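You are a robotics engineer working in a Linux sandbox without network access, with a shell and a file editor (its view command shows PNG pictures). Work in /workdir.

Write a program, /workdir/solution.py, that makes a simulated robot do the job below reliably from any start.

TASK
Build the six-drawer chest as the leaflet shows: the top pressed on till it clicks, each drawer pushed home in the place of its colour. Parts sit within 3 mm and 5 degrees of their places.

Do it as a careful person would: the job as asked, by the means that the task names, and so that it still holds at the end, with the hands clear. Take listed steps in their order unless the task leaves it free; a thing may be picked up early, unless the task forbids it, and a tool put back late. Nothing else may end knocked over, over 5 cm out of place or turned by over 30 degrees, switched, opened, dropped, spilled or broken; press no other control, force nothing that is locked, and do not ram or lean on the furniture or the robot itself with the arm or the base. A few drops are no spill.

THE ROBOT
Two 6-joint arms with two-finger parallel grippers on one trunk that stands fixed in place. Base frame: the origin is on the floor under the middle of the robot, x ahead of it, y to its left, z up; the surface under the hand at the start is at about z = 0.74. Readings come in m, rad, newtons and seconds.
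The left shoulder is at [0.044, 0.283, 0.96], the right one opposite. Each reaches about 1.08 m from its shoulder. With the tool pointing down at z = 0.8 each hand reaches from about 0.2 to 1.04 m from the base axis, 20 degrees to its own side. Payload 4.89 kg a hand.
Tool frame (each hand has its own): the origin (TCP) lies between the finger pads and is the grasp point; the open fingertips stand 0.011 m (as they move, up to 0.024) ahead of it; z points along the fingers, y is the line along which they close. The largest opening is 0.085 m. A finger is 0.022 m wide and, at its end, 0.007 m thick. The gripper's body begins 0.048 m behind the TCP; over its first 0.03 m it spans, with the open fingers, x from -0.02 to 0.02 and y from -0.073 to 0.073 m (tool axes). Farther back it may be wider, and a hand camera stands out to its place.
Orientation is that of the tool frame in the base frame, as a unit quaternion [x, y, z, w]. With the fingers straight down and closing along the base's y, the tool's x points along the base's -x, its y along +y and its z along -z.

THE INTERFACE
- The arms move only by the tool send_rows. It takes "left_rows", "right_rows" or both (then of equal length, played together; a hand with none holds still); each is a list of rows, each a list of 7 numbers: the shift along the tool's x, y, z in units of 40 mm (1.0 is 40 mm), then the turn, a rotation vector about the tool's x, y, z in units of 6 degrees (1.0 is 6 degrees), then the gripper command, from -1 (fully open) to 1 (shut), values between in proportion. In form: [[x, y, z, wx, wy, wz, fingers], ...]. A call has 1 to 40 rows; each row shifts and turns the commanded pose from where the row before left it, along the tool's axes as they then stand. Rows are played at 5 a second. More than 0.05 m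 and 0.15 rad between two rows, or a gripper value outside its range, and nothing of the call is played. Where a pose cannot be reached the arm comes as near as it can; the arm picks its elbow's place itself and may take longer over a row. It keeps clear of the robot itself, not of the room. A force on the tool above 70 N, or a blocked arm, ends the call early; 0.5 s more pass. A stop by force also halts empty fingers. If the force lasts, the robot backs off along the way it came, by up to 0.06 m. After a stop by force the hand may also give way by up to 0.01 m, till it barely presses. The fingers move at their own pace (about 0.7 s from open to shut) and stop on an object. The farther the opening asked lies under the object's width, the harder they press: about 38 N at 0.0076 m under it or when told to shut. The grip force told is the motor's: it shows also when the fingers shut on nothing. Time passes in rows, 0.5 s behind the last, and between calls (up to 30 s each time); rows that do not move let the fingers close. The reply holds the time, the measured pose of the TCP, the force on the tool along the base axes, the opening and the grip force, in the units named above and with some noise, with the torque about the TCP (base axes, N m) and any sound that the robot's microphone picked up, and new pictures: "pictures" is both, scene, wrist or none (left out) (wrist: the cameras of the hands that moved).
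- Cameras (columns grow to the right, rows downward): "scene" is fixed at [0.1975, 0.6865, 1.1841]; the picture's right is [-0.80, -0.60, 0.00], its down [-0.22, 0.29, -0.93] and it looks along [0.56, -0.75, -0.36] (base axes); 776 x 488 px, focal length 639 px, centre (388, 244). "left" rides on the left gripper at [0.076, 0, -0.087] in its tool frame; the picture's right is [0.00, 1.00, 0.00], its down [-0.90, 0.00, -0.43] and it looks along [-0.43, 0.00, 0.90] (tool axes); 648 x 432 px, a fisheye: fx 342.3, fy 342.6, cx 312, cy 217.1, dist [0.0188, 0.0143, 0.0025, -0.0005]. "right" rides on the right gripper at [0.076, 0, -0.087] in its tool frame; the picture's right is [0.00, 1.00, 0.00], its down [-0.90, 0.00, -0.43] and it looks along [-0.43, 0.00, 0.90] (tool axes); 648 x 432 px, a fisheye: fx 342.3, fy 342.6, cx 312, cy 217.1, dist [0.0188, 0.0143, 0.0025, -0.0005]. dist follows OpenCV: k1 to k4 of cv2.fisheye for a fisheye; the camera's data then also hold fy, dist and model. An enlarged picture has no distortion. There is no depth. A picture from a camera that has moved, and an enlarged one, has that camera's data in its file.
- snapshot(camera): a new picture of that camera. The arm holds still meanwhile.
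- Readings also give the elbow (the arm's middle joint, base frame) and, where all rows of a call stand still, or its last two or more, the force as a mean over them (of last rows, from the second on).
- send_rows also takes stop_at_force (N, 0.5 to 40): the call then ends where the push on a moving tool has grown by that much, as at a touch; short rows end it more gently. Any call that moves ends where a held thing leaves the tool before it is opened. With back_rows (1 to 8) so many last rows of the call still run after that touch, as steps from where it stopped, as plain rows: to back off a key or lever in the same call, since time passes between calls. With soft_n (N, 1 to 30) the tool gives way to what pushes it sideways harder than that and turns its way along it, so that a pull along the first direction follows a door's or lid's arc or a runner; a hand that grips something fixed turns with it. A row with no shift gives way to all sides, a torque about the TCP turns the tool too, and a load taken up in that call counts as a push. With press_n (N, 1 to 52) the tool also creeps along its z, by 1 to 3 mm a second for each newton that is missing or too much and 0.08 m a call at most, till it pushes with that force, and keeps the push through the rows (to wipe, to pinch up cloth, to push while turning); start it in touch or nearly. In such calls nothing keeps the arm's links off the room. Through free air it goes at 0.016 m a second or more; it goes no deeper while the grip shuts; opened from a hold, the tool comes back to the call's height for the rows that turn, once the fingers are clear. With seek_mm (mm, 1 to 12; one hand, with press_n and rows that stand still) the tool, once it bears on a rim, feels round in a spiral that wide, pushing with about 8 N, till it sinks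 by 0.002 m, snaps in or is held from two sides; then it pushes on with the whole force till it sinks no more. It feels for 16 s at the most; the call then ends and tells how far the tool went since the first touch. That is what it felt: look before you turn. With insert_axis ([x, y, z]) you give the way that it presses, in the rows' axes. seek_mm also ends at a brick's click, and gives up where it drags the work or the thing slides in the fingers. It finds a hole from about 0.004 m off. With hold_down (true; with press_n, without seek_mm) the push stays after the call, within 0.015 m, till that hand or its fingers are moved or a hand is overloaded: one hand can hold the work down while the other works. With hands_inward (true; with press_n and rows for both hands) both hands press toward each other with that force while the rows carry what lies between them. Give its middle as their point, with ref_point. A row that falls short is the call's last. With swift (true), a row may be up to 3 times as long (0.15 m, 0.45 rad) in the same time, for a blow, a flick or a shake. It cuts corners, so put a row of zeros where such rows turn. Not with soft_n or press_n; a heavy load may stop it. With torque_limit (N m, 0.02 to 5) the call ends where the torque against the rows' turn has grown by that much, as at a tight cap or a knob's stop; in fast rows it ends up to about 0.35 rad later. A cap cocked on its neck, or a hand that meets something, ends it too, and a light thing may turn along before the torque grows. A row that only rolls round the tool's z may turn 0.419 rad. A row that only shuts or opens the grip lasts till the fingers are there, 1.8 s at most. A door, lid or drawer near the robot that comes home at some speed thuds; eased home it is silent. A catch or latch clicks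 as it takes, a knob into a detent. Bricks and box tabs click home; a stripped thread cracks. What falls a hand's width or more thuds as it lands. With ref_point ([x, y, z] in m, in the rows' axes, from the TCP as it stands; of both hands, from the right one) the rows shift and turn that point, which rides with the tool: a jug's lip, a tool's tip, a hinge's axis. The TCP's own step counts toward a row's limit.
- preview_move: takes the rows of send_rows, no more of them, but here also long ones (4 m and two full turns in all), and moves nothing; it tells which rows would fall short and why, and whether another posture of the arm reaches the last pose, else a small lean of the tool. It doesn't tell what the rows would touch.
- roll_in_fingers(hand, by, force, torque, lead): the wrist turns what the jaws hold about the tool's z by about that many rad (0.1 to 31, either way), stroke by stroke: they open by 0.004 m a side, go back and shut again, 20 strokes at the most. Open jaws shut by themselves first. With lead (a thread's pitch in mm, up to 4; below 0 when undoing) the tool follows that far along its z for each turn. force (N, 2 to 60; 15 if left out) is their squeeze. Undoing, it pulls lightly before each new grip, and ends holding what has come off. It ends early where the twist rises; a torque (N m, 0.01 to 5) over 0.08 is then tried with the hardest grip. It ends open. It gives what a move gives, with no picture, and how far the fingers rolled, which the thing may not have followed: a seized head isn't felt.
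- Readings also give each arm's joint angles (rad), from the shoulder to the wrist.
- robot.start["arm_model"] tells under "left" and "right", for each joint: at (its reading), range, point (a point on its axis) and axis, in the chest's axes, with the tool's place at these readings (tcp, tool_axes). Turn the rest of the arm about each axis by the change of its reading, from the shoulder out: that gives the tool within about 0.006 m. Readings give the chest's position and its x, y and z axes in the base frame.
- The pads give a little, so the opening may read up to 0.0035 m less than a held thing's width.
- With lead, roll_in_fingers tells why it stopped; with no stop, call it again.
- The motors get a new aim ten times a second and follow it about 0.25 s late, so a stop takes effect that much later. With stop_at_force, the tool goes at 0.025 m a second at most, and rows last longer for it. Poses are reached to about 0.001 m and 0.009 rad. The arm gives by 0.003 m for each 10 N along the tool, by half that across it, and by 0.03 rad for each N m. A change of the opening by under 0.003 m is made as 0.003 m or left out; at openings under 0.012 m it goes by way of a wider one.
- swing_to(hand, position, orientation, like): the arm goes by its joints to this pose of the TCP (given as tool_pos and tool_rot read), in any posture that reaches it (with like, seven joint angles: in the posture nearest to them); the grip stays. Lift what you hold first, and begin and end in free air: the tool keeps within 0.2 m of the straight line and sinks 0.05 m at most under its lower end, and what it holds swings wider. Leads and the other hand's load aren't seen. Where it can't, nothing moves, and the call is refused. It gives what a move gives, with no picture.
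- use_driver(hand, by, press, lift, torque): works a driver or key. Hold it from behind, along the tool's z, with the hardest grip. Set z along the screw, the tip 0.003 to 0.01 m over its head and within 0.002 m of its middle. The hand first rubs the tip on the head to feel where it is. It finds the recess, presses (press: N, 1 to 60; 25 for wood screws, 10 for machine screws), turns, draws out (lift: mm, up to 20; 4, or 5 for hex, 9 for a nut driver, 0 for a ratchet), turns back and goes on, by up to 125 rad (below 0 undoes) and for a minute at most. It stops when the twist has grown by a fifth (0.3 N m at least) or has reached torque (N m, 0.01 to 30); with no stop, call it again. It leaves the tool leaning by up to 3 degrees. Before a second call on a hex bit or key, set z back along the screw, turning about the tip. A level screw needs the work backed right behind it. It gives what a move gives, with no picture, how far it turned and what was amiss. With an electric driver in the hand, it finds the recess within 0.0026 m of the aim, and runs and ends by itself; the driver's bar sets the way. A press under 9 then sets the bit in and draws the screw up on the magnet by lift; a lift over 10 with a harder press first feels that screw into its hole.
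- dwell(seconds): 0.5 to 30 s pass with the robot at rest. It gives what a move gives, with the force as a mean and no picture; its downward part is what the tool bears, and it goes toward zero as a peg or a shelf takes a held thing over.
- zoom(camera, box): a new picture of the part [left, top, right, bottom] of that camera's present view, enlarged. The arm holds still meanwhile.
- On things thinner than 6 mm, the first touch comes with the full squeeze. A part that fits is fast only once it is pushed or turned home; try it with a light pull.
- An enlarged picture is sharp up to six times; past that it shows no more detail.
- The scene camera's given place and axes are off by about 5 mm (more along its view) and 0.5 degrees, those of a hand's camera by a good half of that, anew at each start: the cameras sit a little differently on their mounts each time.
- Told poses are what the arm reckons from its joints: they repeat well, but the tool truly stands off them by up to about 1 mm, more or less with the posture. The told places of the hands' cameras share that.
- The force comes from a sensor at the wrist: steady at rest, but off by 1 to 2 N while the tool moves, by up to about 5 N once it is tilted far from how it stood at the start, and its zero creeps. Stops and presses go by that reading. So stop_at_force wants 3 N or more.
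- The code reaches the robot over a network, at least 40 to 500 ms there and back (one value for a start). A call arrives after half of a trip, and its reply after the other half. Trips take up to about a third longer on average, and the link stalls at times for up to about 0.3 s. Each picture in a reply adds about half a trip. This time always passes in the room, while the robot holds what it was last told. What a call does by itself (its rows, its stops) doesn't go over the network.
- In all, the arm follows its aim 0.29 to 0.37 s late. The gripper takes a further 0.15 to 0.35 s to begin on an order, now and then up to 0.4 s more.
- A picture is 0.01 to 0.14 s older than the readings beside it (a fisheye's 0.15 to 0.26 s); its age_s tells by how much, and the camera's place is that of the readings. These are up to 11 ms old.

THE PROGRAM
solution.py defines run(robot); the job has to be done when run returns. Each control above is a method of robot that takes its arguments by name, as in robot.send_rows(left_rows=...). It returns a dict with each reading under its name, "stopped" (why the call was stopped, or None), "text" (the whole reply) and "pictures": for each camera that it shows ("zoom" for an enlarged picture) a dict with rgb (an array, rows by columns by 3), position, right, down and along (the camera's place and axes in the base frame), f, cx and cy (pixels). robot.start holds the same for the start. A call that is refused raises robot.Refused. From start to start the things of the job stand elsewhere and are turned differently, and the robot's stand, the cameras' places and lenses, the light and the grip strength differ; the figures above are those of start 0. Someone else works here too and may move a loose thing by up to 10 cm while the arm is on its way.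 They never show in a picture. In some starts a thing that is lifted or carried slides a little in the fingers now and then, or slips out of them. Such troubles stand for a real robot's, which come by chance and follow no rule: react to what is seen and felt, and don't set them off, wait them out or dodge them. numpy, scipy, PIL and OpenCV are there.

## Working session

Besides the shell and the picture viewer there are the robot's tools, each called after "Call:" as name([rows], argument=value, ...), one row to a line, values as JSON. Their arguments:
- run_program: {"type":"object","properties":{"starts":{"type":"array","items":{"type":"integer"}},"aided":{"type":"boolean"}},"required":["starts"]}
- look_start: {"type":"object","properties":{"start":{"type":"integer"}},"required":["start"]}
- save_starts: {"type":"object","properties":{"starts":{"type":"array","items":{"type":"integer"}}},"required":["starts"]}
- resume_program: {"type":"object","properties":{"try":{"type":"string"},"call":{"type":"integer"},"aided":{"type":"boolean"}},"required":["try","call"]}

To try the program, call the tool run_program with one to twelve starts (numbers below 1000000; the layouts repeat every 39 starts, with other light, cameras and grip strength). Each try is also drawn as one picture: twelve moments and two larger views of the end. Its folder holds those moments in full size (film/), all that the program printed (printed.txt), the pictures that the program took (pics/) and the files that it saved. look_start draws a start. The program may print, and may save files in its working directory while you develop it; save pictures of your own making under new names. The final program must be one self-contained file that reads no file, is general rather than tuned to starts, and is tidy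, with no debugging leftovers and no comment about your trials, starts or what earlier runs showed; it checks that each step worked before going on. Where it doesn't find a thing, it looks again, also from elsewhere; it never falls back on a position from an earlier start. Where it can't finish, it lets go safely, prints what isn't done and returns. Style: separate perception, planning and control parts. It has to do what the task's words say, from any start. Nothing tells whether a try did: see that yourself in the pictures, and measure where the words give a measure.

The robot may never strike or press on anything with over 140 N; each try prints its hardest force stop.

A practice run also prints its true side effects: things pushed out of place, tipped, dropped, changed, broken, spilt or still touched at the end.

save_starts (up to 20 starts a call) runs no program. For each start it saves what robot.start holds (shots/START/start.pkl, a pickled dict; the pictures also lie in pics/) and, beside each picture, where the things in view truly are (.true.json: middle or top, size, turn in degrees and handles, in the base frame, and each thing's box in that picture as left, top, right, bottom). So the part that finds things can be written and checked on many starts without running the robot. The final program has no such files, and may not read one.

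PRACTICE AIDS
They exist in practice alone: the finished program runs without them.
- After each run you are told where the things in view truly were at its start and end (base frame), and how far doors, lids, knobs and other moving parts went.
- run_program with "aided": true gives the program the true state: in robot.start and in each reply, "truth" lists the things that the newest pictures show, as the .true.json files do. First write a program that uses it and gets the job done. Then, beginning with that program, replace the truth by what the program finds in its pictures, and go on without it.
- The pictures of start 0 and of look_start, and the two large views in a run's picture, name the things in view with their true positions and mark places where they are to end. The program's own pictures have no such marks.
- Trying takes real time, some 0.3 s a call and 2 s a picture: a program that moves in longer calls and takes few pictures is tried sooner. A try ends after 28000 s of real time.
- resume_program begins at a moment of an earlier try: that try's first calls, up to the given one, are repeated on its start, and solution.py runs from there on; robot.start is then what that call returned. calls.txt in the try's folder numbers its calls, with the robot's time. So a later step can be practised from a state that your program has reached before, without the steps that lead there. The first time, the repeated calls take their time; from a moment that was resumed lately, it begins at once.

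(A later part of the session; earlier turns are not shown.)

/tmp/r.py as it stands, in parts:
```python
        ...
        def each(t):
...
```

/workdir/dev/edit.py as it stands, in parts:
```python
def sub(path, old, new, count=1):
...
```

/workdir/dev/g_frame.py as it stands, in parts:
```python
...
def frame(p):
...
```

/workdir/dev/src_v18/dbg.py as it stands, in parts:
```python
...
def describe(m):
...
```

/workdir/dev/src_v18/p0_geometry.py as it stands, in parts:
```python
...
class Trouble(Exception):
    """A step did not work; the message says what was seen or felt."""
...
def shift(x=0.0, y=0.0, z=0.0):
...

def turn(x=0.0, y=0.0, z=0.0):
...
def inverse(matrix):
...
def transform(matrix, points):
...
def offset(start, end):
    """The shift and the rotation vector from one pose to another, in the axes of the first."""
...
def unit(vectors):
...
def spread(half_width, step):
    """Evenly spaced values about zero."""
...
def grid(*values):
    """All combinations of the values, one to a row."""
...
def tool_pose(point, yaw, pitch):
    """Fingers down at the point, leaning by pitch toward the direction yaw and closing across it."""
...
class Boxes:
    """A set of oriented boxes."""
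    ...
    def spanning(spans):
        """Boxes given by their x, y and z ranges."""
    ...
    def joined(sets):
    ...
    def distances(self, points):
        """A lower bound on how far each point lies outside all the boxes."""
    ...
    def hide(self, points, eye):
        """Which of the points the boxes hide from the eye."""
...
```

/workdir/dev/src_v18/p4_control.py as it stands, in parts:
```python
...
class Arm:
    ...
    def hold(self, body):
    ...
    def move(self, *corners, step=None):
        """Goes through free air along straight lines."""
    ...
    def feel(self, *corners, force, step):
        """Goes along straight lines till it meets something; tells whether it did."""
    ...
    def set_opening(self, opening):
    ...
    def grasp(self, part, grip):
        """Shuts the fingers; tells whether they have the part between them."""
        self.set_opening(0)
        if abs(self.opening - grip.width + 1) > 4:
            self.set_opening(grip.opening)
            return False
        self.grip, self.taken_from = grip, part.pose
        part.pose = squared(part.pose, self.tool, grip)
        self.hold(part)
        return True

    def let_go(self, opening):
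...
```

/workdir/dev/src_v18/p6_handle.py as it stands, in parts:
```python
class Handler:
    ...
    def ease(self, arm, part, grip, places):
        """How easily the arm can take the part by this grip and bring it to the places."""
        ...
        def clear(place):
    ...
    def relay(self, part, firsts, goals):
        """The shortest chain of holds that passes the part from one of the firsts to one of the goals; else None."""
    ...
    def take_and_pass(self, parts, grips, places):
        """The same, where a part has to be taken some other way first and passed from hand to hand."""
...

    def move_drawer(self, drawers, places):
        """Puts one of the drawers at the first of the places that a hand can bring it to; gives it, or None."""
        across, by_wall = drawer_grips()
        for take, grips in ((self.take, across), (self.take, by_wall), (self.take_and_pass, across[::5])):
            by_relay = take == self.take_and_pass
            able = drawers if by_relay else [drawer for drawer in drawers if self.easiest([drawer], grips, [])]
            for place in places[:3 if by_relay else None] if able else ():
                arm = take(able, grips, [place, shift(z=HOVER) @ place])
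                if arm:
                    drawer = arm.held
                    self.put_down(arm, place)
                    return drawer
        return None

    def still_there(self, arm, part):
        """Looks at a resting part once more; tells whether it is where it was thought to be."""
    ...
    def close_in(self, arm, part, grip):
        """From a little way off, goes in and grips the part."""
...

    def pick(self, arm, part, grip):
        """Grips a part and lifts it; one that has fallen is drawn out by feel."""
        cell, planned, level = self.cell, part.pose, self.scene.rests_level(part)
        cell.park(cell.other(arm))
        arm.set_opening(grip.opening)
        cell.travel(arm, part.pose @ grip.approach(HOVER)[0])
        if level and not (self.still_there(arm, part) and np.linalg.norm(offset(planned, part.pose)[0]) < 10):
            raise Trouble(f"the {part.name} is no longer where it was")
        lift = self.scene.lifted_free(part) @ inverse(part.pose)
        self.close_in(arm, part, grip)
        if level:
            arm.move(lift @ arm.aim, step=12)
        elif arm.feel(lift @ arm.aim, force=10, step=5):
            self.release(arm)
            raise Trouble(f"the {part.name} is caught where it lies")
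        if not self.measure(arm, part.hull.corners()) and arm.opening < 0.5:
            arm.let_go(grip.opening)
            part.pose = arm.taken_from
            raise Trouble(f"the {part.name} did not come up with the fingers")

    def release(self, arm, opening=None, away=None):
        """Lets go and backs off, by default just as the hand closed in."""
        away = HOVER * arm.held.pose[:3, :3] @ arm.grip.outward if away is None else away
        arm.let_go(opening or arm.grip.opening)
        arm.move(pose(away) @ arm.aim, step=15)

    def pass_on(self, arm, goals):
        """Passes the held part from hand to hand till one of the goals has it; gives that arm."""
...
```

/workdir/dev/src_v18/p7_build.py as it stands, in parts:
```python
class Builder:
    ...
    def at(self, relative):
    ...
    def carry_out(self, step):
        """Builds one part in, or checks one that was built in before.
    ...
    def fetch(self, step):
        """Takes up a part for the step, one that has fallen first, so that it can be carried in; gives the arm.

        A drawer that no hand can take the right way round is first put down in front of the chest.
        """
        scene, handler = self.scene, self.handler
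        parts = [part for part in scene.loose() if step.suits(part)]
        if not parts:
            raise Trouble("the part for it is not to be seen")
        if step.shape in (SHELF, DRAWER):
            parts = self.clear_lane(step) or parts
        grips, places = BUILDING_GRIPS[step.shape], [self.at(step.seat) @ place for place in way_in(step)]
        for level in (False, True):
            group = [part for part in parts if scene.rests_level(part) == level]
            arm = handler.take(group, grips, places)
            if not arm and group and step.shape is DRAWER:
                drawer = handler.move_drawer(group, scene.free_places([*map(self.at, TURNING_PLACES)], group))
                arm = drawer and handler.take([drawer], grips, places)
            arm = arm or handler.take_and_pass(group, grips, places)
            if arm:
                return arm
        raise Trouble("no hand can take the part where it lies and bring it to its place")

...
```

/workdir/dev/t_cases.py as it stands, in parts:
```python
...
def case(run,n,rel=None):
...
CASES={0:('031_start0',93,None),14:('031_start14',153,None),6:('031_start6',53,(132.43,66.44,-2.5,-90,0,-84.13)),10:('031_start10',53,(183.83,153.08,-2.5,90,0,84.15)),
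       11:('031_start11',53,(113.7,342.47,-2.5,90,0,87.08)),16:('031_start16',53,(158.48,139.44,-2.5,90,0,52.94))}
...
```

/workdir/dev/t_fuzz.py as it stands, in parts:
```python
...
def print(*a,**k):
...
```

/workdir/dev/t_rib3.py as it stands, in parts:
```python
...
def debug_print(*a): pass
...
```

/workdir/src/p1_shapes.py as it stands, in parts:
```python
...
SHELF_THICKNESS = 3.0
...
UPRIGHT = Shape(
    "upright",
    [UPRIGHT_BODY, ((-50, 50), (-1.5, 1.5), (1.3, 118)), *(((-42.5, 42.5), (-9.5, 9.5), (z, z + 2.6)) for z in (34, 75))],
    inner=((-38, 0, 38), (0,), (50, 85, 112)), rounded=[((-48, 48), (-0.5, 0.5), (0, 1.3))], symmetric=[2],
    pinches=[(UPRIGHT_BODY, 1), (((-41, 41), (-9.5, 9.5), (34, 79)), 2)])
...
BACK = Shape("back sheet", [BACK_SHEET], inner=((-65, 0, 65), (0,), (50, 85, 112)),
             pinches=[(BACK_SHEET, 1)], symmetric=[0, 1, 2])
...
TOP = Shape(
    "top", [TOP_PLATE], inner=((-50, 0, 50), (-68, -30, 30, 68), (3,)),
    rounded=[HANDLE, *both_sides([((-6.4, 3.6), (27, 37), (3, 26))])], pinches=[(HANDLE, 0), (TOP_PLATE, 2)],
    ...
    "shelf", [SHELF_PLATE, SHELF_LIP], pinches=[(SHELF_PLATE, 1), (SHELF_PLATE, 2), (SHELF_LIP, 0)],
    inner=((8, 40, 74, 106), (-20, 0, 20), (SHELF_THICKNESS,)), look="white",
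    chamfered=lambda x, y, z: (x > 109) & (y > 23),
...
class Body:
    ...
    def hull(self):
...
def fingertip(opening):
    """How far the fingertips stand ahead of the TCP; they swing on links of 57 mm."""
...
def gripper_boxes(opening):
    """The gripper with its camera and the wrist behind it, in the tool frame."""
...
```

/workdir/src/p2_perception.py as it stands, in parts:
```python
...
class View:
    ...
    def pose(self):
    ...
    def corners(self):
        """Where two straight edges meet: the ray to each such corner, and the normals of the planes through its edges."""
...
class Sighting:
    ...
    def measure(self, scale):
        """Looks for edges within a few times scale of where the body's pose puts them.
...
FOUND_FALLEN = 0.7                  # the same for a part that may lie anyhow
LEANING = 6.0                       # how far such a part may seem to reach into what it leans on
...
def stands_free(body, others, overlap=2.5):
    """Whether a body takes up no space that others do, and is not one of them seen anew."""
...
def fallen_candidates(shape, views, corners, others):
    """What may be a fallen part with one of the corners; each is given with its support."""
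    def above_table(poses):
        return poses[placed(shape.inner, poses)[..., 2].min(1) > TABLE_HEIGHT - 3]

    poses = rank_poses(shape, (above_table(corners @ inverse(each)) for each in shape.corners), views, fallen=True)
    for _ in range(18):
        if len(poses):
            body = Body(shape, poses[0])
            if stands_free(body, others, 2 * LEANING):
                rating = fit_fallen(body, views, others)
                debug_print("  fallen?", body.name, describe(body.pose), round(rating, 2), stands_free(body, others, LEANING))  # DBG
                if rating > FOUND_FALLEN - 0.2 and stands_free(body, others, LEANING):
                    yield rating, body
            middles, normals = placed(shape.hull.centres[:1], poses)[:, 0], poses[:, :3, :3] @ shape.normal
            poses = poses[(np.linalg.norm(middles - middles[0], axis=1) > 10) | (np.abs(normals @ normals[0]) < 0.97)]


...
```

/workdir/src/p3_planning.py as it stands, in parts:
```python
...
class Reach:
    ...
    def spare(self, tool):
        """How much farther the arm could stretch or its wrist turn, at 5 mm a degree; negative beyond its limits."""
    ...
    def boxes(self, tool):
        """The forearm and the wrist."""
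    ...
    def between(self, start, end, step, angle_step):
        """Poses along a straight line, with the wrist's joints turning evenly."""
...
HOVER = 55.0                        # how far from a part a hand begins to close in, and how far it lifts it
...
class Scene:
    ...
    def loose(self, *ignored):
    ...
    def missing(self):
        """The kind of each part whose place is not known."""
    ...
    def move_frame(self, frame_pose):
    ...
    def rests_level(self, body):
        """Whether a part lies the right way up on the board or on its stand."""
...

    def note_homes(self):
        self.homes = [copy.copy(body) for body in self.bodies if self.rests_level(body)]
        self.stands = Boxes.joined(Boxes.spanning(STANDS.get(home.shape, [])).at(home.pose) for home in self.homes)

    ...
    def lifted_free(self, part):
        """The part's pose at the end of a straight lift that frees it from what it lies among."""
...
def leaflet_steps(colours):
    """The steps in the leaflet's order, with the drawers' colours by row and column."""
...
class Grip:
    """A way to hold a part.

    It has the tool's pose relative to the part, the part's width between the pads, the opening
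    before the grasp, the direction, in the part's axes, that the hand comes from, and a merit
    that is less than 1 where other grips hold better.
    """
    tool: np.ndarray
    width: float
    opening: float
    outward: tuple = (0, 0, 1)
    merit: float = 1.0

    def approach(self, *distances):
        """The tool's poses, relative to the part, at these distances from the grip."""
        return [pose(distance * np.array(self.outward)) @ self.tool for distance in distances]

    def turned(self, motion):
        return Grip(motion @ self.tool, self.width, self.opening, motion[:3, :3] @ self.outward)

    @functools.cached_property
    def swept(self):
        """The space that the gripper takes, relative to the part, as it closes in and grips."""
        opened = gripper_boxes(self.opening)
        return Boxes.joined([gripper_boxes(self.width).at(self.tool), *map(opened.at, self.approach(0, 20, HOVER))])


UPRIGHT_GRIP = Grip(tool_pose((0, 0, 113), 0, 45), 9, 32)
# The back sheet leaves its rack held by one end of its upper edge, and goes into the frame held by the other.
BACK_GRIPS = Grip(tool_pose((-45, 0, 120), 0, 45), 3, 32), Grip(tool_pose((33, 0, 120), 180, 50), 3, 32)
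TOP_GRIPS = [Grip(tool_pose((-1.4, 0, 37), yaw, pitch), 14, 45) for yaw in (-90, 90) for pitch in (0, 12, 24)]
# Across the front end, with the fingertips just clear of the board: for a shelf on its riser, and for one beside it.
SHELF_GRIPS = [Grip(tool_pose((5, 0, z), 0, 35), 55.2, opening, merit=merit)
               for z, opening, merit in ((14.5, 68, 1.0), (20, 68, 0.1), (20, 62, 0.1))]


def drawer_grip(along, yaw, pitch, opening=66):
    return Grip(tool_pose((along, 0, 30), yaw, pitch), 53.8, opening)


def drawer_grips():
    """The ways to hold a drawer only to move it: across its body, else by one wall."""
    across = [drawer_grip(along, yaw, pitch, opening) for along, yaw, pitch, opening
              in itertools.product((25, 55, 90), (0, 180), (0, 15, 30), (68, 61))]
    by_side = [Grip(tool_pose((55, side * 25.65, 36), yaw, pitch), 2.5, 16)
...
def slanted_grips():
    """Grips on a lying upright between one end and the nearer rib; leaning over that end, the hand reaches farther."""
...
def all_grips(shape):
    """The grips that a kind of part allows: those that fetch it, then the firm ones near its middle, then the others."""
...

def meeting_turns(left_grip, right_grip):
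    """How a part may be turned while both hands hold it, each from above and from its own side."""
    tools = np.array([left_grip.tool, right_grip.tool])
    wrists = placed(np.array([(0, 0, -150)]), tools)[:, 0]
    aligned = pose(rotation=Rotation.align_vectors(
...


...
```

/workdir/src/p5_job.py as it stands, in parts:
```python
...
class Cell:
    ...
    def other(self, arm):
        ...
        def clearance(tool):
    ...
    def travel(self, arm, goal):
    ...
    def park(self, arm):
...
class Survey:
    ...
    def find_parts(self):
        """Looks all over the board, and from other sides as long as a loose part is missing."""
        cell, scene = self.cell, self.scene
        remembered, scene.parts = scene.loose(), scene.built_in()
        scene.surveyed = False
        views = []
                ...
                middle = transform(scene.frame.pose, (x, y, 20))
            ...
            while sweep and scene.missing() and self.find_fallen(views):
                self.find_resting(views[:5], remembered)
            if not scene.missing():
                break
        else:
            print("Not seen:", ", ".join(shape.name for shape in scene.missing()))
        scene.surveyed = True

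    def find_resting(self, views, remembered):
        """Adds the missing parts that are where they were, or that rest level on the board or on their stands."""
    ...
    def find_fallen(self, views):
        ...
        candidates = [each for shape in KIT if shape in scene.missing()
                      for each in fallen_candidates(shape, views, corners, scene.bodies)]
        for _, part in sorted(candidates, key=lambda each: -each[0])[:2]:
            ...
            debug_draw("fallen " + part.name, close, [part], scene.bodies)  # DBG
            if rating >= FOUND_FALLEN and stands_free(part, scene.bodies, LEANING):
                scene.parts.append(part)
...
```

View /tmp/m.png

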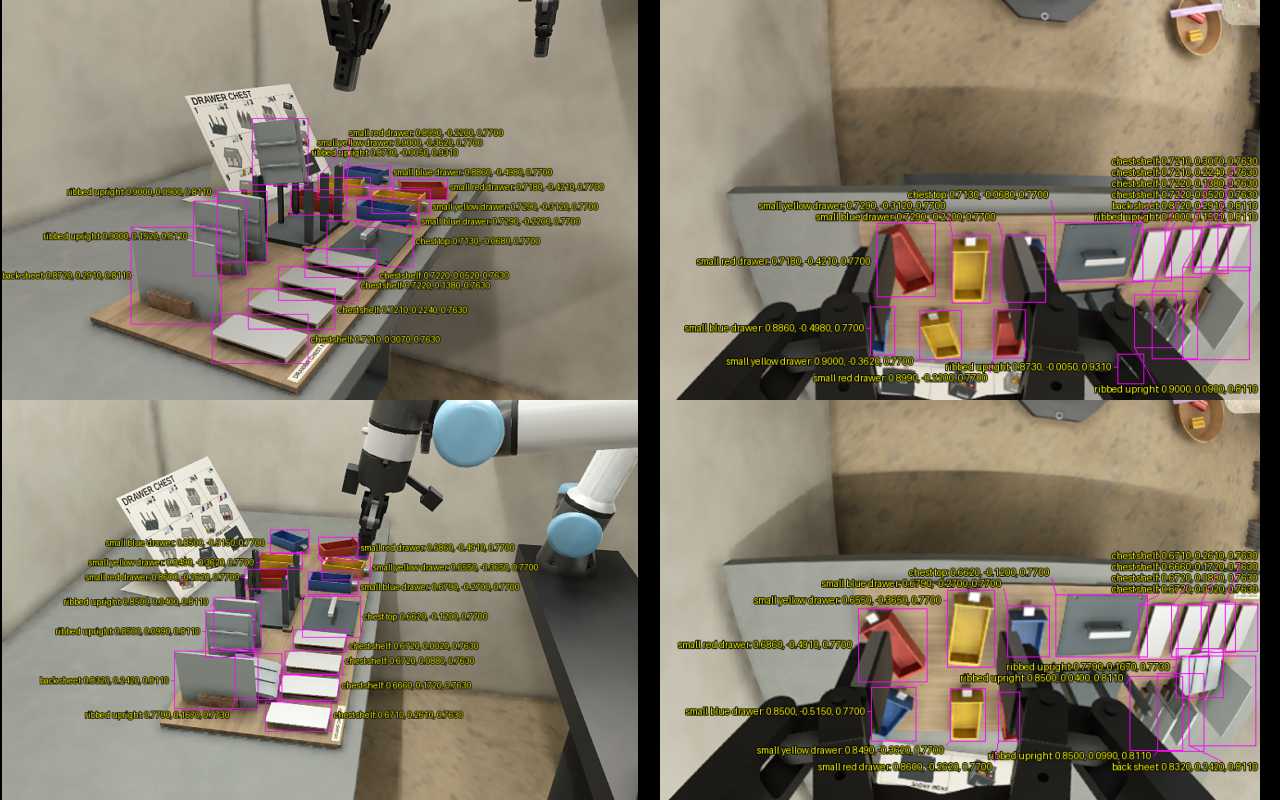

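```bash
cd /workdir && cat > dev/t_map.py <<'EOF'
NO_CASES=1
exec(open('/workdir/dev/t_cases.py').read())
G=all_grips(UPRIGHT); S=G[-len(list(slanted_grips())):]
k=int(sys.argv[1]); b,step,part=case(*CASES[k]); h=b.handler; sc=b.scene
for p,s in zip([p for p in sc.loose(part) if p.shape is UPRIGHT],leaflet_steps(sc.colours)): p.seat=s.seat
sc.move_frame(sc.frame.pose); print(sc.frame.pose[:3,3].round())
YAWS=range(0,180,15)
print('yaws',list(YAWS))
for x in (180,210,240,270):
    row=[]
    for y in (40,100,160,220,300,380):
        s=''
        for yaw in YAWS:
            part.pose=sc.frame.pose@shift(x,y,-2.5)@turn(z=yaw)@turn(x=90)@shift(z=-59); lifted=shift(z=55)@part.pose
            def ok(gs): return any(h.ease(arm,part,g,[lifted])>0 for g in gs if (part.pose@g.tool)[2,2]<-0.4 for arm in b.cell.arms.values())
            s+='P' if ok(G[:-len(S)]) else 's' if ok(S) else '.'
        row.append(s)
    print(x,'  '.join(row),flush=True)
EOF
(OMP_NUM_THREADS=1 python3 dev/t_map.py 0 > /tmp/a0.txt &  OMP_NUM_THREADS=1 python3 dev/t_map.py 10 > /tmp/a1.txt; wait); cat /tmp/a0.txt /tmp/a1.txt
```

```text
[816. -70. 751.]
yaws [0, 15, 30, 45, 60, 75, 90, 105, 120, 135, 150, 165]
180 PsP........s  Psssss.P.PPP  PPssss.sPPPP  PPPsss.PPPPP  PPPPPs.PPPPP  PPPPss.PPPPP
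210 s....s......  sss...ss...s  Pssss.sssPPP  PPPssssPsPPP  PPPssssPPPPP  PPPPsssPPPPP
240 ....s.......  .s......s...  ssss...ssss.  Pssss.ssssPP  PPssssssPPPP  PPPsssssPPPP
270 ............  ............  ............  .sss...sss..  sssss..ssPss  Pssss..ssPPP
[867. -70. 751.]
yaws [0, 15, 30, 45, 60, 75, 90, 105, 120, 135, 150, 165]
180 ............  ss..........  sPss.......s  PsPss..sssPP  sPP....sssss  Psssss.sPPsP
210 ............  .s..........  .ss.....s...  ssss...ssss.  P...s..ssssP  Pssss.ssPPPP
240 ............  ............  ............  ............  .sss....sP..  ssss...ssPPP
270 ............  ............  ............  ............  ........s...  s.......s..P
```

```bash
cd /workdir && cat > /tmp/e.py <<'EOF'
exec(open('/workdir/dev/edit.py').read())
# inner points in the middle of the plates
sub('p1_shapes.py','inner=((-50, 0, 50), (-68, -30, 30, 68), (3,)),','inner=((-50, 0, 50), (-68, -30, 30, 68), (1.5,)),')
sub('p1_shapes.py','(-20, 0, 20), (SHELF_THICKNESS,)), look="white"','(-20, 0, 20), (SHELF_THICKNESS / 2,)), look="white"')
sub('p3_planning.py','''    def note_homes(self):''','''    def has_room_for(self, body):
        """Whether a fallen part can lie where it seems to, and is not just the edges of something else."""
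        solid = Boxes.joined([self.stands, *(other.solid for other in self.bodies)])
        sunk = solid.distances(transform(body.pose, body.shape.inner)) < 0.3
        return sunk.mean() < 0.5 and stands_free(body, self.bodies, LEANING)

    def covers(self, body):
        """Whether other parts lie over most of the place where a part was."""
        others = Boxes.joined(part.hull for part in self.loose())
        hidden = others.hide(transform(body.pose, body.shape.inner), body.centre + (0, 0, 400))
        return hidden.mean() >= 0.5 and stands_free(body, self.bodies)

    def note_homes(self):''')
sub('p2_perception.py','''                if rating > FOUND_FALLEN - 0.2 and stands_free(body, others, LEANING):''','''                if rating > FOUND_FALLEN - 0.2:''')
sub('p5_job.py','''                      for each in fallen_candidates(shape, views, corners, scene.bodies)]''','''                      for each in fallen_candidates(shape, views, corners, scene.bodies) if scene.has_room_for(each[1])]''')
sub('p5_job.py','''rating >= FOUND_FALLEN and stands_free(part, scene.bodies, LEANING):''','''rating >= FOUND_FALLEN and scene.has_room_for(part):''')
sub('p5_job.py','''                self.find_resting(views[:5], remembered)
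''','''                self.find_resting(views[:5], remembered)
                for part in remembered:
                    if part.shape in scene.missing() and scene.covers(part):
                        scene.parts.append(part)
''')
sub('p5_job.py','''        """Looks all over the board, and from other sides as long as a loose part is missing."""''','''        """Looks all over the board, and from other sides as long as a loose part is missing.

        A part that a fallen one hides is taken to be still under it; it is looked at again before it is gripped.
        """''')
# scoops
sub('p3_planning.py','''    before the grasp, the direction, in the part's axes, that the hand comes from, and a merit
    that is less than 1 where other grips hold better.
''','''    before the grasp, the direction, in the part's axes, that the hand comes from, a merit that
    is less than 1 where other grips hold better, and how far the fingers may stop off the width.
''')
sub('p3_planning.py','''    merit: float = 1.0
''','''    merit: float = 1.0
    doubt: float = 4.0
''')
sub('p4_control.py','''abs(self.opening - grip.width + 1) > 4:''','''abs(self.opening - grip.width + 1) > grip.doubt:''')
sub('p3_planning.py','''def meeting_turns(''','''@functools.cache
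def scoops(depth=9.0):
    """Ways to take the back sheet where it lies flat over a gap.

    Each has a grip that closes askew on a rim, with one finger under it; the shifts of an arc along which
    the hand then tips the sheet up about its far rim; and the grip that this comes to.
    """
    ways = []
    for cant, along, face, yaw, roll in itertools.product((40, 50, 60), (0, -0.5, 0.5, -1, 1), (90, -90), (0, 90, 180, 270), (90, -90)):
        lying = pose(BACK.hull.centres[0]) @ turn(x=face) @ turn(z=yaw)
        length, width, thickness = 2 * np.abs(BACK.hull.halves[0] @ lying[:3, :3])
        rim = lying @ shift(-length / 2, along * (width / 2 - 12), -thickness / 2)
        inward, _, up = rim[:3, :3].T
        angles = np.radians(np.linspace(0, cant, 5)[1:])
        opening = 1.5 + (depth * np.sin(angles[-1]) + 2 * thickness) / np.cos(angles[-1])
        askew = rim @ tool_pose((0, 0, 0), 0, 90 - cant) @ shift(1.5 - opening / 2, 0, depth - fingertip(opening))
        square = rim @ tool_pose((0, 0, thickness / 2), 0, 90) @ shift(z=depth - fingertip(thickness))
        ways.append((Grip(askew @ turn(z=roll), thickness, opening, unit(0.4 * up - inward), doubt=opening),
                     [pose(length * ((1 - np.cos(angle)) * inward + np.sin(angle) * up)) for angle in angles],
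                     Grip(square @ turn(z=roll), thickness, thickness + 14, -inward)))
    return ways


def meeting_turns(''')
sub('p6_handle.py','''    def move_drawer(''','''    def scoop_and_pass(self, sheet, grips, places):
        """The same for the back sheet, where it lies too flat for any grip."""
        goals = self.goals(sheet, grips, places)
        for (askew, arc, square), arm in itertools.product(scoops(), self.cell.arms.values()):
            rising = [sheet.pose @ way for way in arc]
            if (askew not in self.tried and self.ease(arm, sheet, askew, [*rising, shift(z=HOVER) @ rising[-1]]) > 0
                    and self.relay(sheet, [(arm, square)], goals)):
                debug_print("  scoop", arm.hand, describe(sheet.pose @ askew.tool), askew.opening)  # DBG
                self.tried.add(askew)
                self.reach_for(arm, sheet, askew)
                self.close_in(arm, sheet, askew)
                debug_print("  jammed at", arm.opening, arm.force)  # DBG
                self.draw_out(arm, *(place @ askew.tool for place in rising))
                debug_print("  tipped", arm.opening, arm.force)  # DBG
                arm.grip, sheet.pose = square, arm.tool @ inverse(square.tool)
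                arm.hold(sheet)
                self.lift(arm, level=False)
                return self.pass_on(arm, goals)
        return None

    def move_drawer(''')
between('p6_handle.py','''    def pick(self''','''    def release(self''','''    def reach_for(self, arm, part, grip):
        self.cell.park(self.cell.other(arm))
        arm.set_opening(grip.opening)
        self.cell.travel(arm, part.pose @ grip.approach(HOVER)[0])

    def pick(self, arm, part, grip):
        """Grips a part and lifts it."""
        planned, level = part.pose, self.scene.rests_level(part)
        self.reach_for(arm, part, grip)
        if level and not (self.still_there(arm, part) and np.linalg.norm(offset(planned, part.pose)[0]) < 10):
            raise Trouble(f"the {part.name} is no longer where it was")
        way = self.scene.lifted_free(part) @ inverse(part.pose)
        self.close_in(arm, part, grip)
        if level:
            arm.move(way @ arm.aim, step=12)
        else:
            self.draw_out(arm, way @ arm.aim)
        self.check_hold(arm)

    def draw_out(self, arm, *tools):
        """Raises a fallen part by feel."""
        part = arm.held
        if arm.feel(*tools, force=10, step=5):
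            self.release(arm)
            raise Trouble(f"the {part.name} is caught where it lies")

    def check_hold(self, arm):
        part = arm.held
        if not self.measure(arm, part.hull.corners()) and arm.opening < 0.5:
            arm.let_go(arm.grip.opening)
            part.pose = arm.taken_from
            raise Trouble(f"the {part.name} did not come up with the fingers")

''')
sub('p6_handle.py','''                self.lift(arm, level=False)
''','''                self.draw_out(arm, shift(z=HOVER) @ arm.aim)
                self.check_hold(arm)
''')
sub('p7_build.py','''            arm = arm or handler.take_and_pass(group, grips, places)
''','''            arm = arm or handler.take_and_pass(group, grips, places)
            if not arm and group and step.shape is BACK:
                arm = handler.scoop_and_pass(*group, grips, places)
''')
EOF
python3 /tmp/e.py; cat > /tmp/t.py <<'EOF'
NO_CASES=1
exec(open('/workdir/dev/t_cases.py').read())
W=scoops(); print(len(W),[ (round(a.opening,1),round(a.swept.clearance(BACK.solid,5),1),round(gripper_boxes(a.opening).at(a.tool).clearance(BACK.solid,5),1),round(s.swept.clearance(BACK.solid,5),1)) for a,_,s in W[::40]])
for c in (('031_start2',224),('031_start4',213),('031_start9',263),('031_start18',358)):
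    b,step,part=case(*c); h=b.handler; sc=b.scene; t=time.time()
    print(c,part.name,describe(inverse(sc.frame.pose)@part.pose),len(sc.parts))
    ok=[(arm.hand,i,round(e,1)) for i,(a,arc,s) in enumerate(W) for arm in b.cell.arms.values() if (e:=h.ease(arm,part,a,[part.pose@w for w in arc]))>0]
    print(len(ok),ok[:12],time.time()-t)
    NOTE=[]; LOG.clear()
    try: b.carry_out(step); print('ok',NOTE,[l for l in LOG if 'scoop' in l])
    except Trouble as e: print('FAIL',e,NOTE)
    print(time.time()-t)
EOF
OMP_NUM_THREADS=1 python3 /tmp/t.py
```

```text
240 [(np.float64(16.9), np.float64(-4.9), np.float64(1.5), np.float64(-0.0)), (np.float64(16.9), np.float64(-4.9), np.float64(1.5), np.float64(0.0)), (np.float64(21.6), np.float64(-5.4), np.float64(1.5), np.float64(-0.0)), (np.float64(21.6), np.float64(-5.4), np.float64(1.5), np.float64(0.0)), (np.float64(29.1), np.float64(-6.2), np.float64(1.5), np.float64(-0.0)), (np.float64(29.1), np.float64(-6.2), np.float64(1.5), np.float64(0.0))]
('031_start2', 224) back sheet (-47.20 298.93 8.69 | 84.29 6.75 -37.27) 15
0 [] 0.4271225929260254
the back sheet: no hand can take the part where it lies and bring it to its place
FAIL no hand can take the part where it lies and bring it to its place []
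7.00274133682251
('031_start4', 213) back sheet (-116.38 323.58 15.78 | 89.81 -0.05 -81.81) 15
61 [('left', 10, np.float64(1.0)), ('right', 10, np.float64(1.0)), ('left', 11, np.float64(1.0)), ('right', 11, np.float64(1.0)), ('left', 26, np.float64(1.0)), ('right', 26, np.float64(1.0)), ('left', 27, np.float64(1.0)), ('right', 27, np.float64(1.0)), ('left', 42, np.float64(3.4)), ('right', 42, np.float64(3.4)), ('left', 43, np.float64(3.4)), ('right', 43, np.float64(3.4))] 1.1520752906799316
ok ['l>'] ['  scoop left (625.26 284.98 781.96 | 130.19 0.05 98.24) 16.88434041658926']
7.955930709838867
('031_start9', 263) back sheet (-23.49 -29.46 129.58 | -88.54 -0.14 -86.75) 15
43 [('left', 2, 6), ('right', 2, 6), ('left', 3, 6), ('right', 3, 6), ('right', 4, np.float64(3.9)), ('right', 20, np.float64(1.0)), ('right', 36, 6), ('left', 50, np.float64(4.1)), ('right', 50, np.float64(4.1)), ('left', 51, np.float64(4.1)), ('right', 51, np.float64(4.1)), ('left', 66, 6)] 0.9143688678741455
ok ['l>'] ['  scoop left (835.22 -50.57 894.55 | 128.54 0.14 93.60) 16.884340416589122']
7.564795255661011
('031_start18', 358) back sheet (-85.59 187.29 15.01 | 89.85 0.06 -48.86) 15
25 [('left', 104, np.float64(0.1)), ('left', 105, np.float64(0.1)), ('right', 105, np.float64(0.1)), ('left', 136, np.float64(0.2)), ('left', 137, np.float64(0.2)), ('right', 137, np.float64(0.2)), ('left', 154, np.float64(0.2)), ('right', 154, np.float64(0.2)), ('right', 155, np.float64(0.2)), ('left', 174, np.float64(0.2)), ('left', 175, np.float64(0.2)), ('left', 184, np.float64(0.5))] 0.8294291496276855
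ok ['l>'] ['  scoop left (617.69 71.76 783.77 | 140.06 0.15 41.18) 21.560125294510446']
7.255579948425293
```

```bash
cd /workdir && cat > /tmp/t.py <<'EOF'
NO_CASES=1
exec(open('/workdir/dev/t_cases.py').read())
W=scoops()
b,step,part=case('031_start2',224); h=b.handler; sc=b.scene
print((transform(inverse(sc.frame.pose)@part.pose,grid((-75.5,75.5),(0,),(0,118)))).round())
table=Boxes.spanning([((450,1400),(-1000,1000),(500,sc.board_height-12))])
obs=dict(table=table,stands=sc.stands,leaflet=sc.leaflet,frame=sc.frame.hull,parts=Boxes.joined(p.hull for p in sc.parts if p is not part))
rows=[]
for i,(g,arc,s) in enumerate(W):
  for arm in b.cell.arms.values():
    sp=min(arm.reach.spare(part.pose@t) for t in g.approach(0,HOVER))
    if (part.pose@g.tool)[2,2]<0 and sp>0:
        B=Boxes.joined(arm.boxes(part.pose@t,g.opening) for t in g.approach(0,18,36,HOVER))
        r={n:round(B.clearance(o),1) for n,o in obs.items()}; rows.append((min(r.values()),arm.hand,i,round(g.opening),transform(inverse(sc.frame.pose)@part.pose@g.tool,(0,0,20)).round().tolist(),(part.pose@g.tool)[:3,2].round(2).tolist(),{n:float(v) for n,v in r.items() if v<10}))
for r in sorted(rows,key=lambda r:-r[0])[:14]: print(r[1:])
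EOF
OMP_NUM_THREADS=1 python3 /tmp/t.py; python3 - <<'EOF'
import cv2
cv2.imwrite('/tmp/m.png',cv2.imread('/workdir/runs/031_start2/film.png')[600:])
EOF
```

```text
[[-107.  344.   18.]
 [-177.  250.   29.]
 [  12.  254.   -0.]
 [ -58.  159.   11.]]
('left', 216, 29, [-159.0, 251.0, 27.0], [0.26, -0.31, -0.91], {'stands': 5.4, 'parts': -0.5})
('left', 217, 29, [-159.0, 251.0, 27.0], [0.26, -0.31, -0.91], {'stands': 5.4, 'parts': -0.5})
('left', 154, 22, [-161.0, 251.0, 28.0], [0.26, 0.51, -0.82], {'stands': 4.5, 'parts': -0.7})
('right', 154, 22, [-161.0, 251.0, 28.0], [0.26, 0.51, -0.82], {'stands': 4.5, 'parts': -0.7})
('left', 155, 22, [-161.0, 251.0, 28.0], [0.26, 0.51, -0.82], {'stands': 4.5, 'parts': -0.7})
('right', 155, 22, [-161.0, 251.0, 28.0], [0.26, 0.51, -0.82], {'stands': 4.5, 'parts': -0.7})
('left', 234, 29, [-159.0, 254.0, 27.0], [0.16, 0.39, -0.91], {'stands': 4.7, 'parts': -0.9})
('right', 234, 29, [-159.0, 254.0, 27.0], [0.16, 0.39, -0.91], {'stands': 4.7, 'parts': -0.9})
('left', 235, 29, [-159.0, 254.0, 27.0], [0.16, 0.39, -0.91], {'stands': 4.7, 'parts': -0.9})
('right', 235, 29, [-159.0, 254.0, 27.0], [0.16, 0.39, -0.91], {'stands': 4.7, 'parts': -0.9})
('left', 136, 22, [-162.0, 254.0, 28.0], [0.39, -0.39, -0.83], {'stands': 4.2, 'parts': -1.2})
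('left', 137, 22, [-162.0, 254.0, 28.0], [0.39, -0.39, -0.83], {'stands': 4.2, 'parts': -1.2})
('left', 56, 17, [-163.0, 255.0, 28.0], [0.51, -0.47, -0.73], {'stands': 4.6, 'parts': -1.4})
('left', 57, 17, [-163.0, 255.0, 28.0], [0.51, -0.47, -0.73], {'stands': 4.6, 'parts': -1.4})
```

View /tmp/m.png

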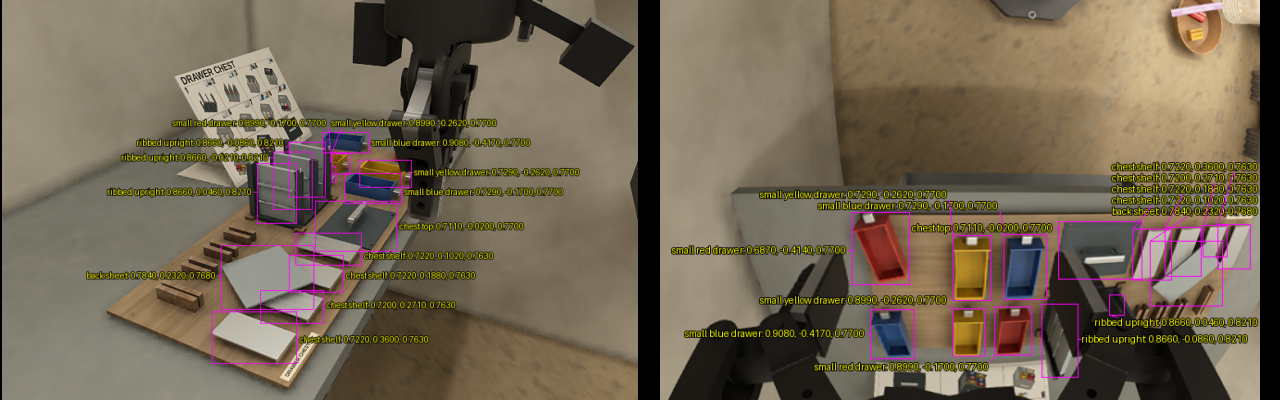

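```bash
cd /workdir && cat > /tmp/e.py <<'EOF'
exec(open('/workdir/dev/edit.py').read())
sub('p3_planning.py','def scoops(depth=9.0):','def scoops():')
sub('p3_planning.py','''    for cant, along, face, yaw, roll in itertools.product((40, 50, 60), (0, -0.5, 0.5, -1, 1), (90, -90), (0, 90, 180, 270), (90, -90)):
''','''    for depth, cant, along, face, yaw, roll in itertools.product(
            (9, 6.5), (40, 50, 60), sorted(spread(1.1, 0.1), key=abs), (90, -90), (0, 90, 180, 270), (90, -90)):
''')
EOF
python3 /tmp/e.py; cat > /tmp/t.py <<'EOF'
NO_CASES=1
exec(open('/workdir/dev/t_cases.py').read())
t=time.time(); W=scoops(); print(len(W),time.time()-t)
for c in (('031_start2',224),('031_start4',213),('031_start9',263),('031_start18',358)):
    b,step,part=case(*c); h=b.handler; sc=b.scene; t=time.time()
    print(c,part.name,describe(inverse(sc.frame.pose)@part.pose),len(sc.parts))
    ok=[(arm.hand[0],i,float(round(e,1))) for i,(a,arc,s) in enumerate(W) for arm in b.cell.arms.values() if (e:=h.ease(arm,part,a,[part.pose@w for w in arc]))>0]
    print(len(ok),[sum(1 for o in ok if o[1]//368==k) for k in range(6)],ok[:3],max(ok,key=lambda o:o[2],default=0),time.time()-t)
    NOTE=[]; LOG.clear()
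    try: b.carry_out(step); print('ok',NOTE,[l for l in LOG if 'scoop' in l])
    except Trouble as e: print('FAIL',e,NOTE)
    print(time.time()-t)
EOF
OMP_NUM_THREADS=1 python3 /tmp/t.py
```

```text
2208 0.27371907234191895
('031_start2', 224) back sheet (-47.20 298.93 8.69 | 84.29 6.75 -37.27) 15
24 [0, 0, 4, 0, 6, 14] [('l', 1098, 1.0), ('r', 1098, 1.0), ('l', 1099, 1.0)] ('l', 1834, 1.9) 3.6248414516448975
ok ['l>'] ['  scoop left (698.69 229.66 797.52 | 155.71 -6.75 142.78) 29.088457268119992']
13.532955169677734
('031_start4', 213) back sheet (-116.38 323.58 15.78 | 89.81 -0.05 -81.81) 15
566 [100, 92, 89, 102, 94, 89] [('l', 10, 1.0), ('r', 10, 1.0), ('l', 11, 1.0)] ('l', 298, 6.0) 14.259548664093018
ok ['l>'] ['  scoop left (625.26 284.98 781.96 | 130.19 0.05 98.24) 16.88434041658926']
22.87464690208435
('031_start9', 263) back sheet (-23.49 -29.46 129.58 | -88.54 -0.14 -86.75) 15
346 [50, 63, 51, 67, 63, 52] [('l', 2, 6.0), ('r', 2, 6.0), ('l', 3, 6.0)] ('l', 2, 6.0) 10.39186429977417
ok ['l>'] ['  scoop left (835.22 -50.57 894.55 | 128.54 0.14 93.60) 16.884340416589122']
18.2061927318573
('031_start18', 358) back sheet (-85.59 187.29 15.01 | 89.85 0.06 -48.86) 15
273 [0, 39, 64, 44, 58, 68] [('l', 520, 0.1), ('l', 521, 0.1), ('r', 521, 0.1)] ('l', 2170, 2.8) 8.238694429397583
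ok ['l>'] ['  scoop left (617.69 71.76 783.77 | 140.06 0.15 41.18) 21.560125294510446']
16.326977014541626
```

```bash
cd /workdir && cat dev/build.py; for s in 2 4 9 18 6 11 0; do echo "== $s"; grep CHECKPOINT runs/031_start$s/log.txt | grep -A1 -B1 "surveyed again" | head -12 | cut -c8-; done; grep CHECKPOINT runs/031_start6/log.txt | tail -2
```

```text
"""build.py [final] [state=PATH] [extra=FILE]: assembles solution.py from src/"""
import sys, glob, base64, re
args = dict(a.split('=') if '=' in a else (a, 1) for a in sys.argv[1:])
text = '\n\n'.join(open(f).read().rstrip('\n') + '\n' for f in sorted(glob.glob('/workdir/src/p[0-9]_*.py')))
if 'final' in args:
    text = ''.join(l for l in text.splitlines(True) if not l.rstrip().endswith('# DBG'))
else:
    text += '\n\n' + open('/workdir/src/dbg.py').read()
    if 'state' in args:
        text += '\nSTATE = _pickle.loads(_b64.b64decode(%r))\n' % base64.b64encode(open(args['state'], 'rb').read())
    if 'v' in args: text += '\nVERBOSE[0] = True\n'
    if 'stop' in args: text += '\nSTOP_AT_TROUBLE = True\n'
    if 'extra' in args: text += '\n' + open(args['extra']).read()
compile(text, 'solution.py', 'exec')
open('/workdir/solution.py', 'w').write(text); print(len(text.splitlines()), 'lines')
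== 2
CHECKPOINT call 115 t=240.7 stood down
CHECKPOINT call 151 t=None surveyed again
CHECKPOINT call 160 t=None fetched

CHECKPOINT call 188 t=394.6 stood down
CHECKPOINT call 224 t=None surveyed again
CHECKPOINT call 225 t=488.4 stood down
CHECKPOINT call 236 t=None surveyed again
CHECKPOINT call 237 t=525.1 stood down
CHECKPOINT call 248 t=None surveyed again
CHECKPOINT call 249 t=561.2 stood down
CHECKPOINT call 260 t=None surveyed again
== 4
CHECKPOINT call 104 t=225.3 stood down
CHECKPOINT call 115 t=None surveyed again
CHECKPOINT call 123 t=None fetched

CHECKPOINT call 177 t=389.7 stood down
CHECKPOINT call 213 t=None surveyed again
CHECKPOINT call 214 t=493.4 stood down
CHECKPOINT call 225 t=None surveyed again
CHECKPOINT call 226 t=531.0 stood down
CHECKPOINT call 237 t=None surveyed again
CHECKPOINT call 238 t=569.1 stood down
CHECKPOINT call 249 t=None surveyed again
== 9
CHECKPOINT call 64 t=139.0 stood down
CHECKPOINT call 100 t=None surveyed again
CHECKPOINT call 121 t=275.7 fetched

CHECKPOINT call 227 t=514.0 stood down
CHECKPOINT call 263 t=None surveyed again
CHECKPOINT call 264 t=609.3 stood down
CHECKPOINT call 275 t=None surveyed again
CHECKPOINT call 276 t=638.5 stood down
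CHECKPOINT call 287 t=None surveyed again
CHECKPOINT call 288 t=666.8 stood down
CHECKPOINT call 299 t=None surveyed again
== 18
CHECKPOINT call 65 t=137.1 stood down
CHECKPOINT call 181 t=None surveyed again
CHECKPOINT call 218 t=607.4 fetched

CHECKPOINT call 294 t=794.3 stood down
CHECKPOINT call 358 t=None surveyed again
CHECKPOINT call 359 t=979.6 stood down
CHECKPOINT call 459 t=None surveyed again
CHECKPOINT call 460 t=1247.6 stood down
CHECKPOINT call 496 t=None surveyed again
CHECKPOINT call 497 t=1336.4 stood down
CHECKPOINT call 571 t=None surveyed again
== 6
== 11
CHECKPOINT call 112 t=270.9 stood down
CHECKPOINT call 225 t=582.2 surveyed again
CHECKPOINT call 225 t=582.2 stood down
CHECKPOINT call 338 t=888.6 surveyed again
CHECKPOINT call 338 t=888.6 stood down
CHECKPOINT call 451 t=1187.6 surveyed again
CHECKPOINT call 451 t=1187.6 stood down
CHECKPOINT call 564 t=1482.8 surveyed again
CHECKPOINT call 564 t=1482.8 stood down
CHECKPOINT call 677 t=1776.3 surveyed again
== 0
CHECKPOINT call 64 t=126.9 stood down
CHECKPOINT call 93 t=None surveyed again
CHECKPOINT call 102 t=None fetched

CHECKPOINT call 153 t=327.7 stood down
CHECKPOINT call 175 t=None surveyed again
CHECKPOINT call 176 t=375.1 stood down
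CHECKPOINT call 198 t=None surveyed again
CHECKPOINT call 199 t=418.0 stood down
CHECKPOINT call 221 t=None surveyed again
CHECKPOINT call 222 t=464.0 stood down
CHECKPOINT call 244 t=None surveyed again
[ 192] CHECKPOINT call 61 t=None fetched
[ 203] CHECKPOINT call 64 t=126.5 stood down
```

```bash
cd /workdir && cat > dev/mk_multi.py <<'EOF'
"""mk_multi.py UNTIL run:call ... [build args]: a dev build that resumes from any of these checkpoints"""
import sys, re, base64, os
states={}; rest=[]
for a in sys.argv[2:]:
    if ':' not in a: rest.append(a); continue
    run,n=a.split(':'); n=int(n)
    t=[float(m) for m in re.findall(rf'CHECKPOINT call {n} t=([\d.]+)',open(f'/workdir/runs/{run}/log.txt').read())][0]
    states[t]=base64.b64encode(open(f'/workdir/runs/{run}/state_{n:04d}.pkl','rb').read())
open('/tmp/x_multi.py','w').write(f'''STATES = {states!r}
_run1 = run
def run(robot):
    global STATE
    STATE = _pickle.loads(_b64.b64decode(STATES[min(STATES, key=lambda t: abs(t - robot.start["time"]))]))
    _run1(robot)
_leaflet_steps = leaflet_steps
def leaflet_steps(colours):
    return _leaflet_steps(colours)[:{int(sys.argv[1])}]
''')
print(list(states)); os.system('python3 /workdir/dev/build.py extra=/tmp/x_multi.py '+' '.join(rest))
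EOF
python3 dev/mk_multi.py 4 031_start4:214 031_start9:264 031_start2:225 031_start18:294 031_start6:64 031_start11:112 031_start0:64 v
```

```text
2584 lines
[493.4, 609.3, 488.4, 794.3, 126.5, 270.9, 126.9]
```

Call:
resume_program(try="031_start4", call=214)

```text
start 4: the program ran to its end; ended at 631 s after 57 calls; force stops 0; side effects: none; picture: runs/032_start4/film.png
truly, at the start (base frame, m): ribbed upright middle [0.9, 0.14, 0.811], turned -90.0 degrees; ribbed upright middle [0.9, 0.202, 0.811], turned -90.0 degrees; ribbed upright middle [0.9, 0.264, 0.811], turned -90.0 degrees; back sheet middle [0.88, 0.341, 0.811], turned 0.0 degrees; chest shelf middle [0.722, 0.102, 0.763], turned -90.0 degrees; chest shelf middle [0.722, 0.188, 0.763], turned -90.0 degrees; chest shelf middle [0.722, 0.274, 0.763], turned -90.0 degrees; chest shelf middle [0.722, 0.36, 0.763], turned -90.0 degrees; small yellow drawer middle [0.899, -0.262, 0.77], turned -90.0 degrees; small blue drawer middle [0.729, -0.17, 0.77], turned -90.0 degrees; small blue drawer middle [0.899, -0.354, 0.77], turned -90.0 degrees; small red drawer middle [0.899, -0.17, 0.77], turned -90.0 degrees; small red drawer middle [0.767, -0.387, 0.77], turned 2.0 degrees; small yellow drawer middle [0.664, -0.285, 0.77], turned -161.0 degrees; chest top middle [0.711, -0.02, 0.77], turned -90.0 degrees; chest kit board middle [0.805, -0.02, 0.758], turned -90.0 degrees
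truly, at the end (base frame, m): ribbed upright middle [0.866, -0.087, 0.821], turned -90.0 degrees; ribbed upright middle [0.866, -0.021, 0.821], turned -90.0 degrees; ribbed upright middle [0.866, 0.045, 0.821], turned -90.0 degrees; back sheet middle [0.921, -0.02, 0.821], turned 90.0 degrees; chest shelf middle [0.722, 0.102, 0.763], turned -90.0 degrees; chest shelf middle [0.723, 0.187, 0.763], turned -89.0 degrees; chest shelf middle [0.722, 0.276, 0.763], turned -88.0 degrees; chest shelf middle [0.722, 0.36, 0.763], turned -90.0 degrees; small yellow drawer middle [0.899, -0.262, 0.77], turned -90.0 degrees; small blue drawer middle [0.729, -0.17, 0.77], turned -90.0 degrees; small blue drawer middle [0.899, -0.354, 0.77], turned -90.0 degrees; small red drawer middle [0.899, -0.17, 0.77], turned -90.0 degrees; small red drawer middle [0.767, -0.387, 0.77], turned 2.0 degrees; small yellow drawer middle [0.664, -0.285, 0.77], turned -161.0 degrees; chest top middle [0.711, -0.02, 0.77], turned -90.0 degrees
The chest is built.
```

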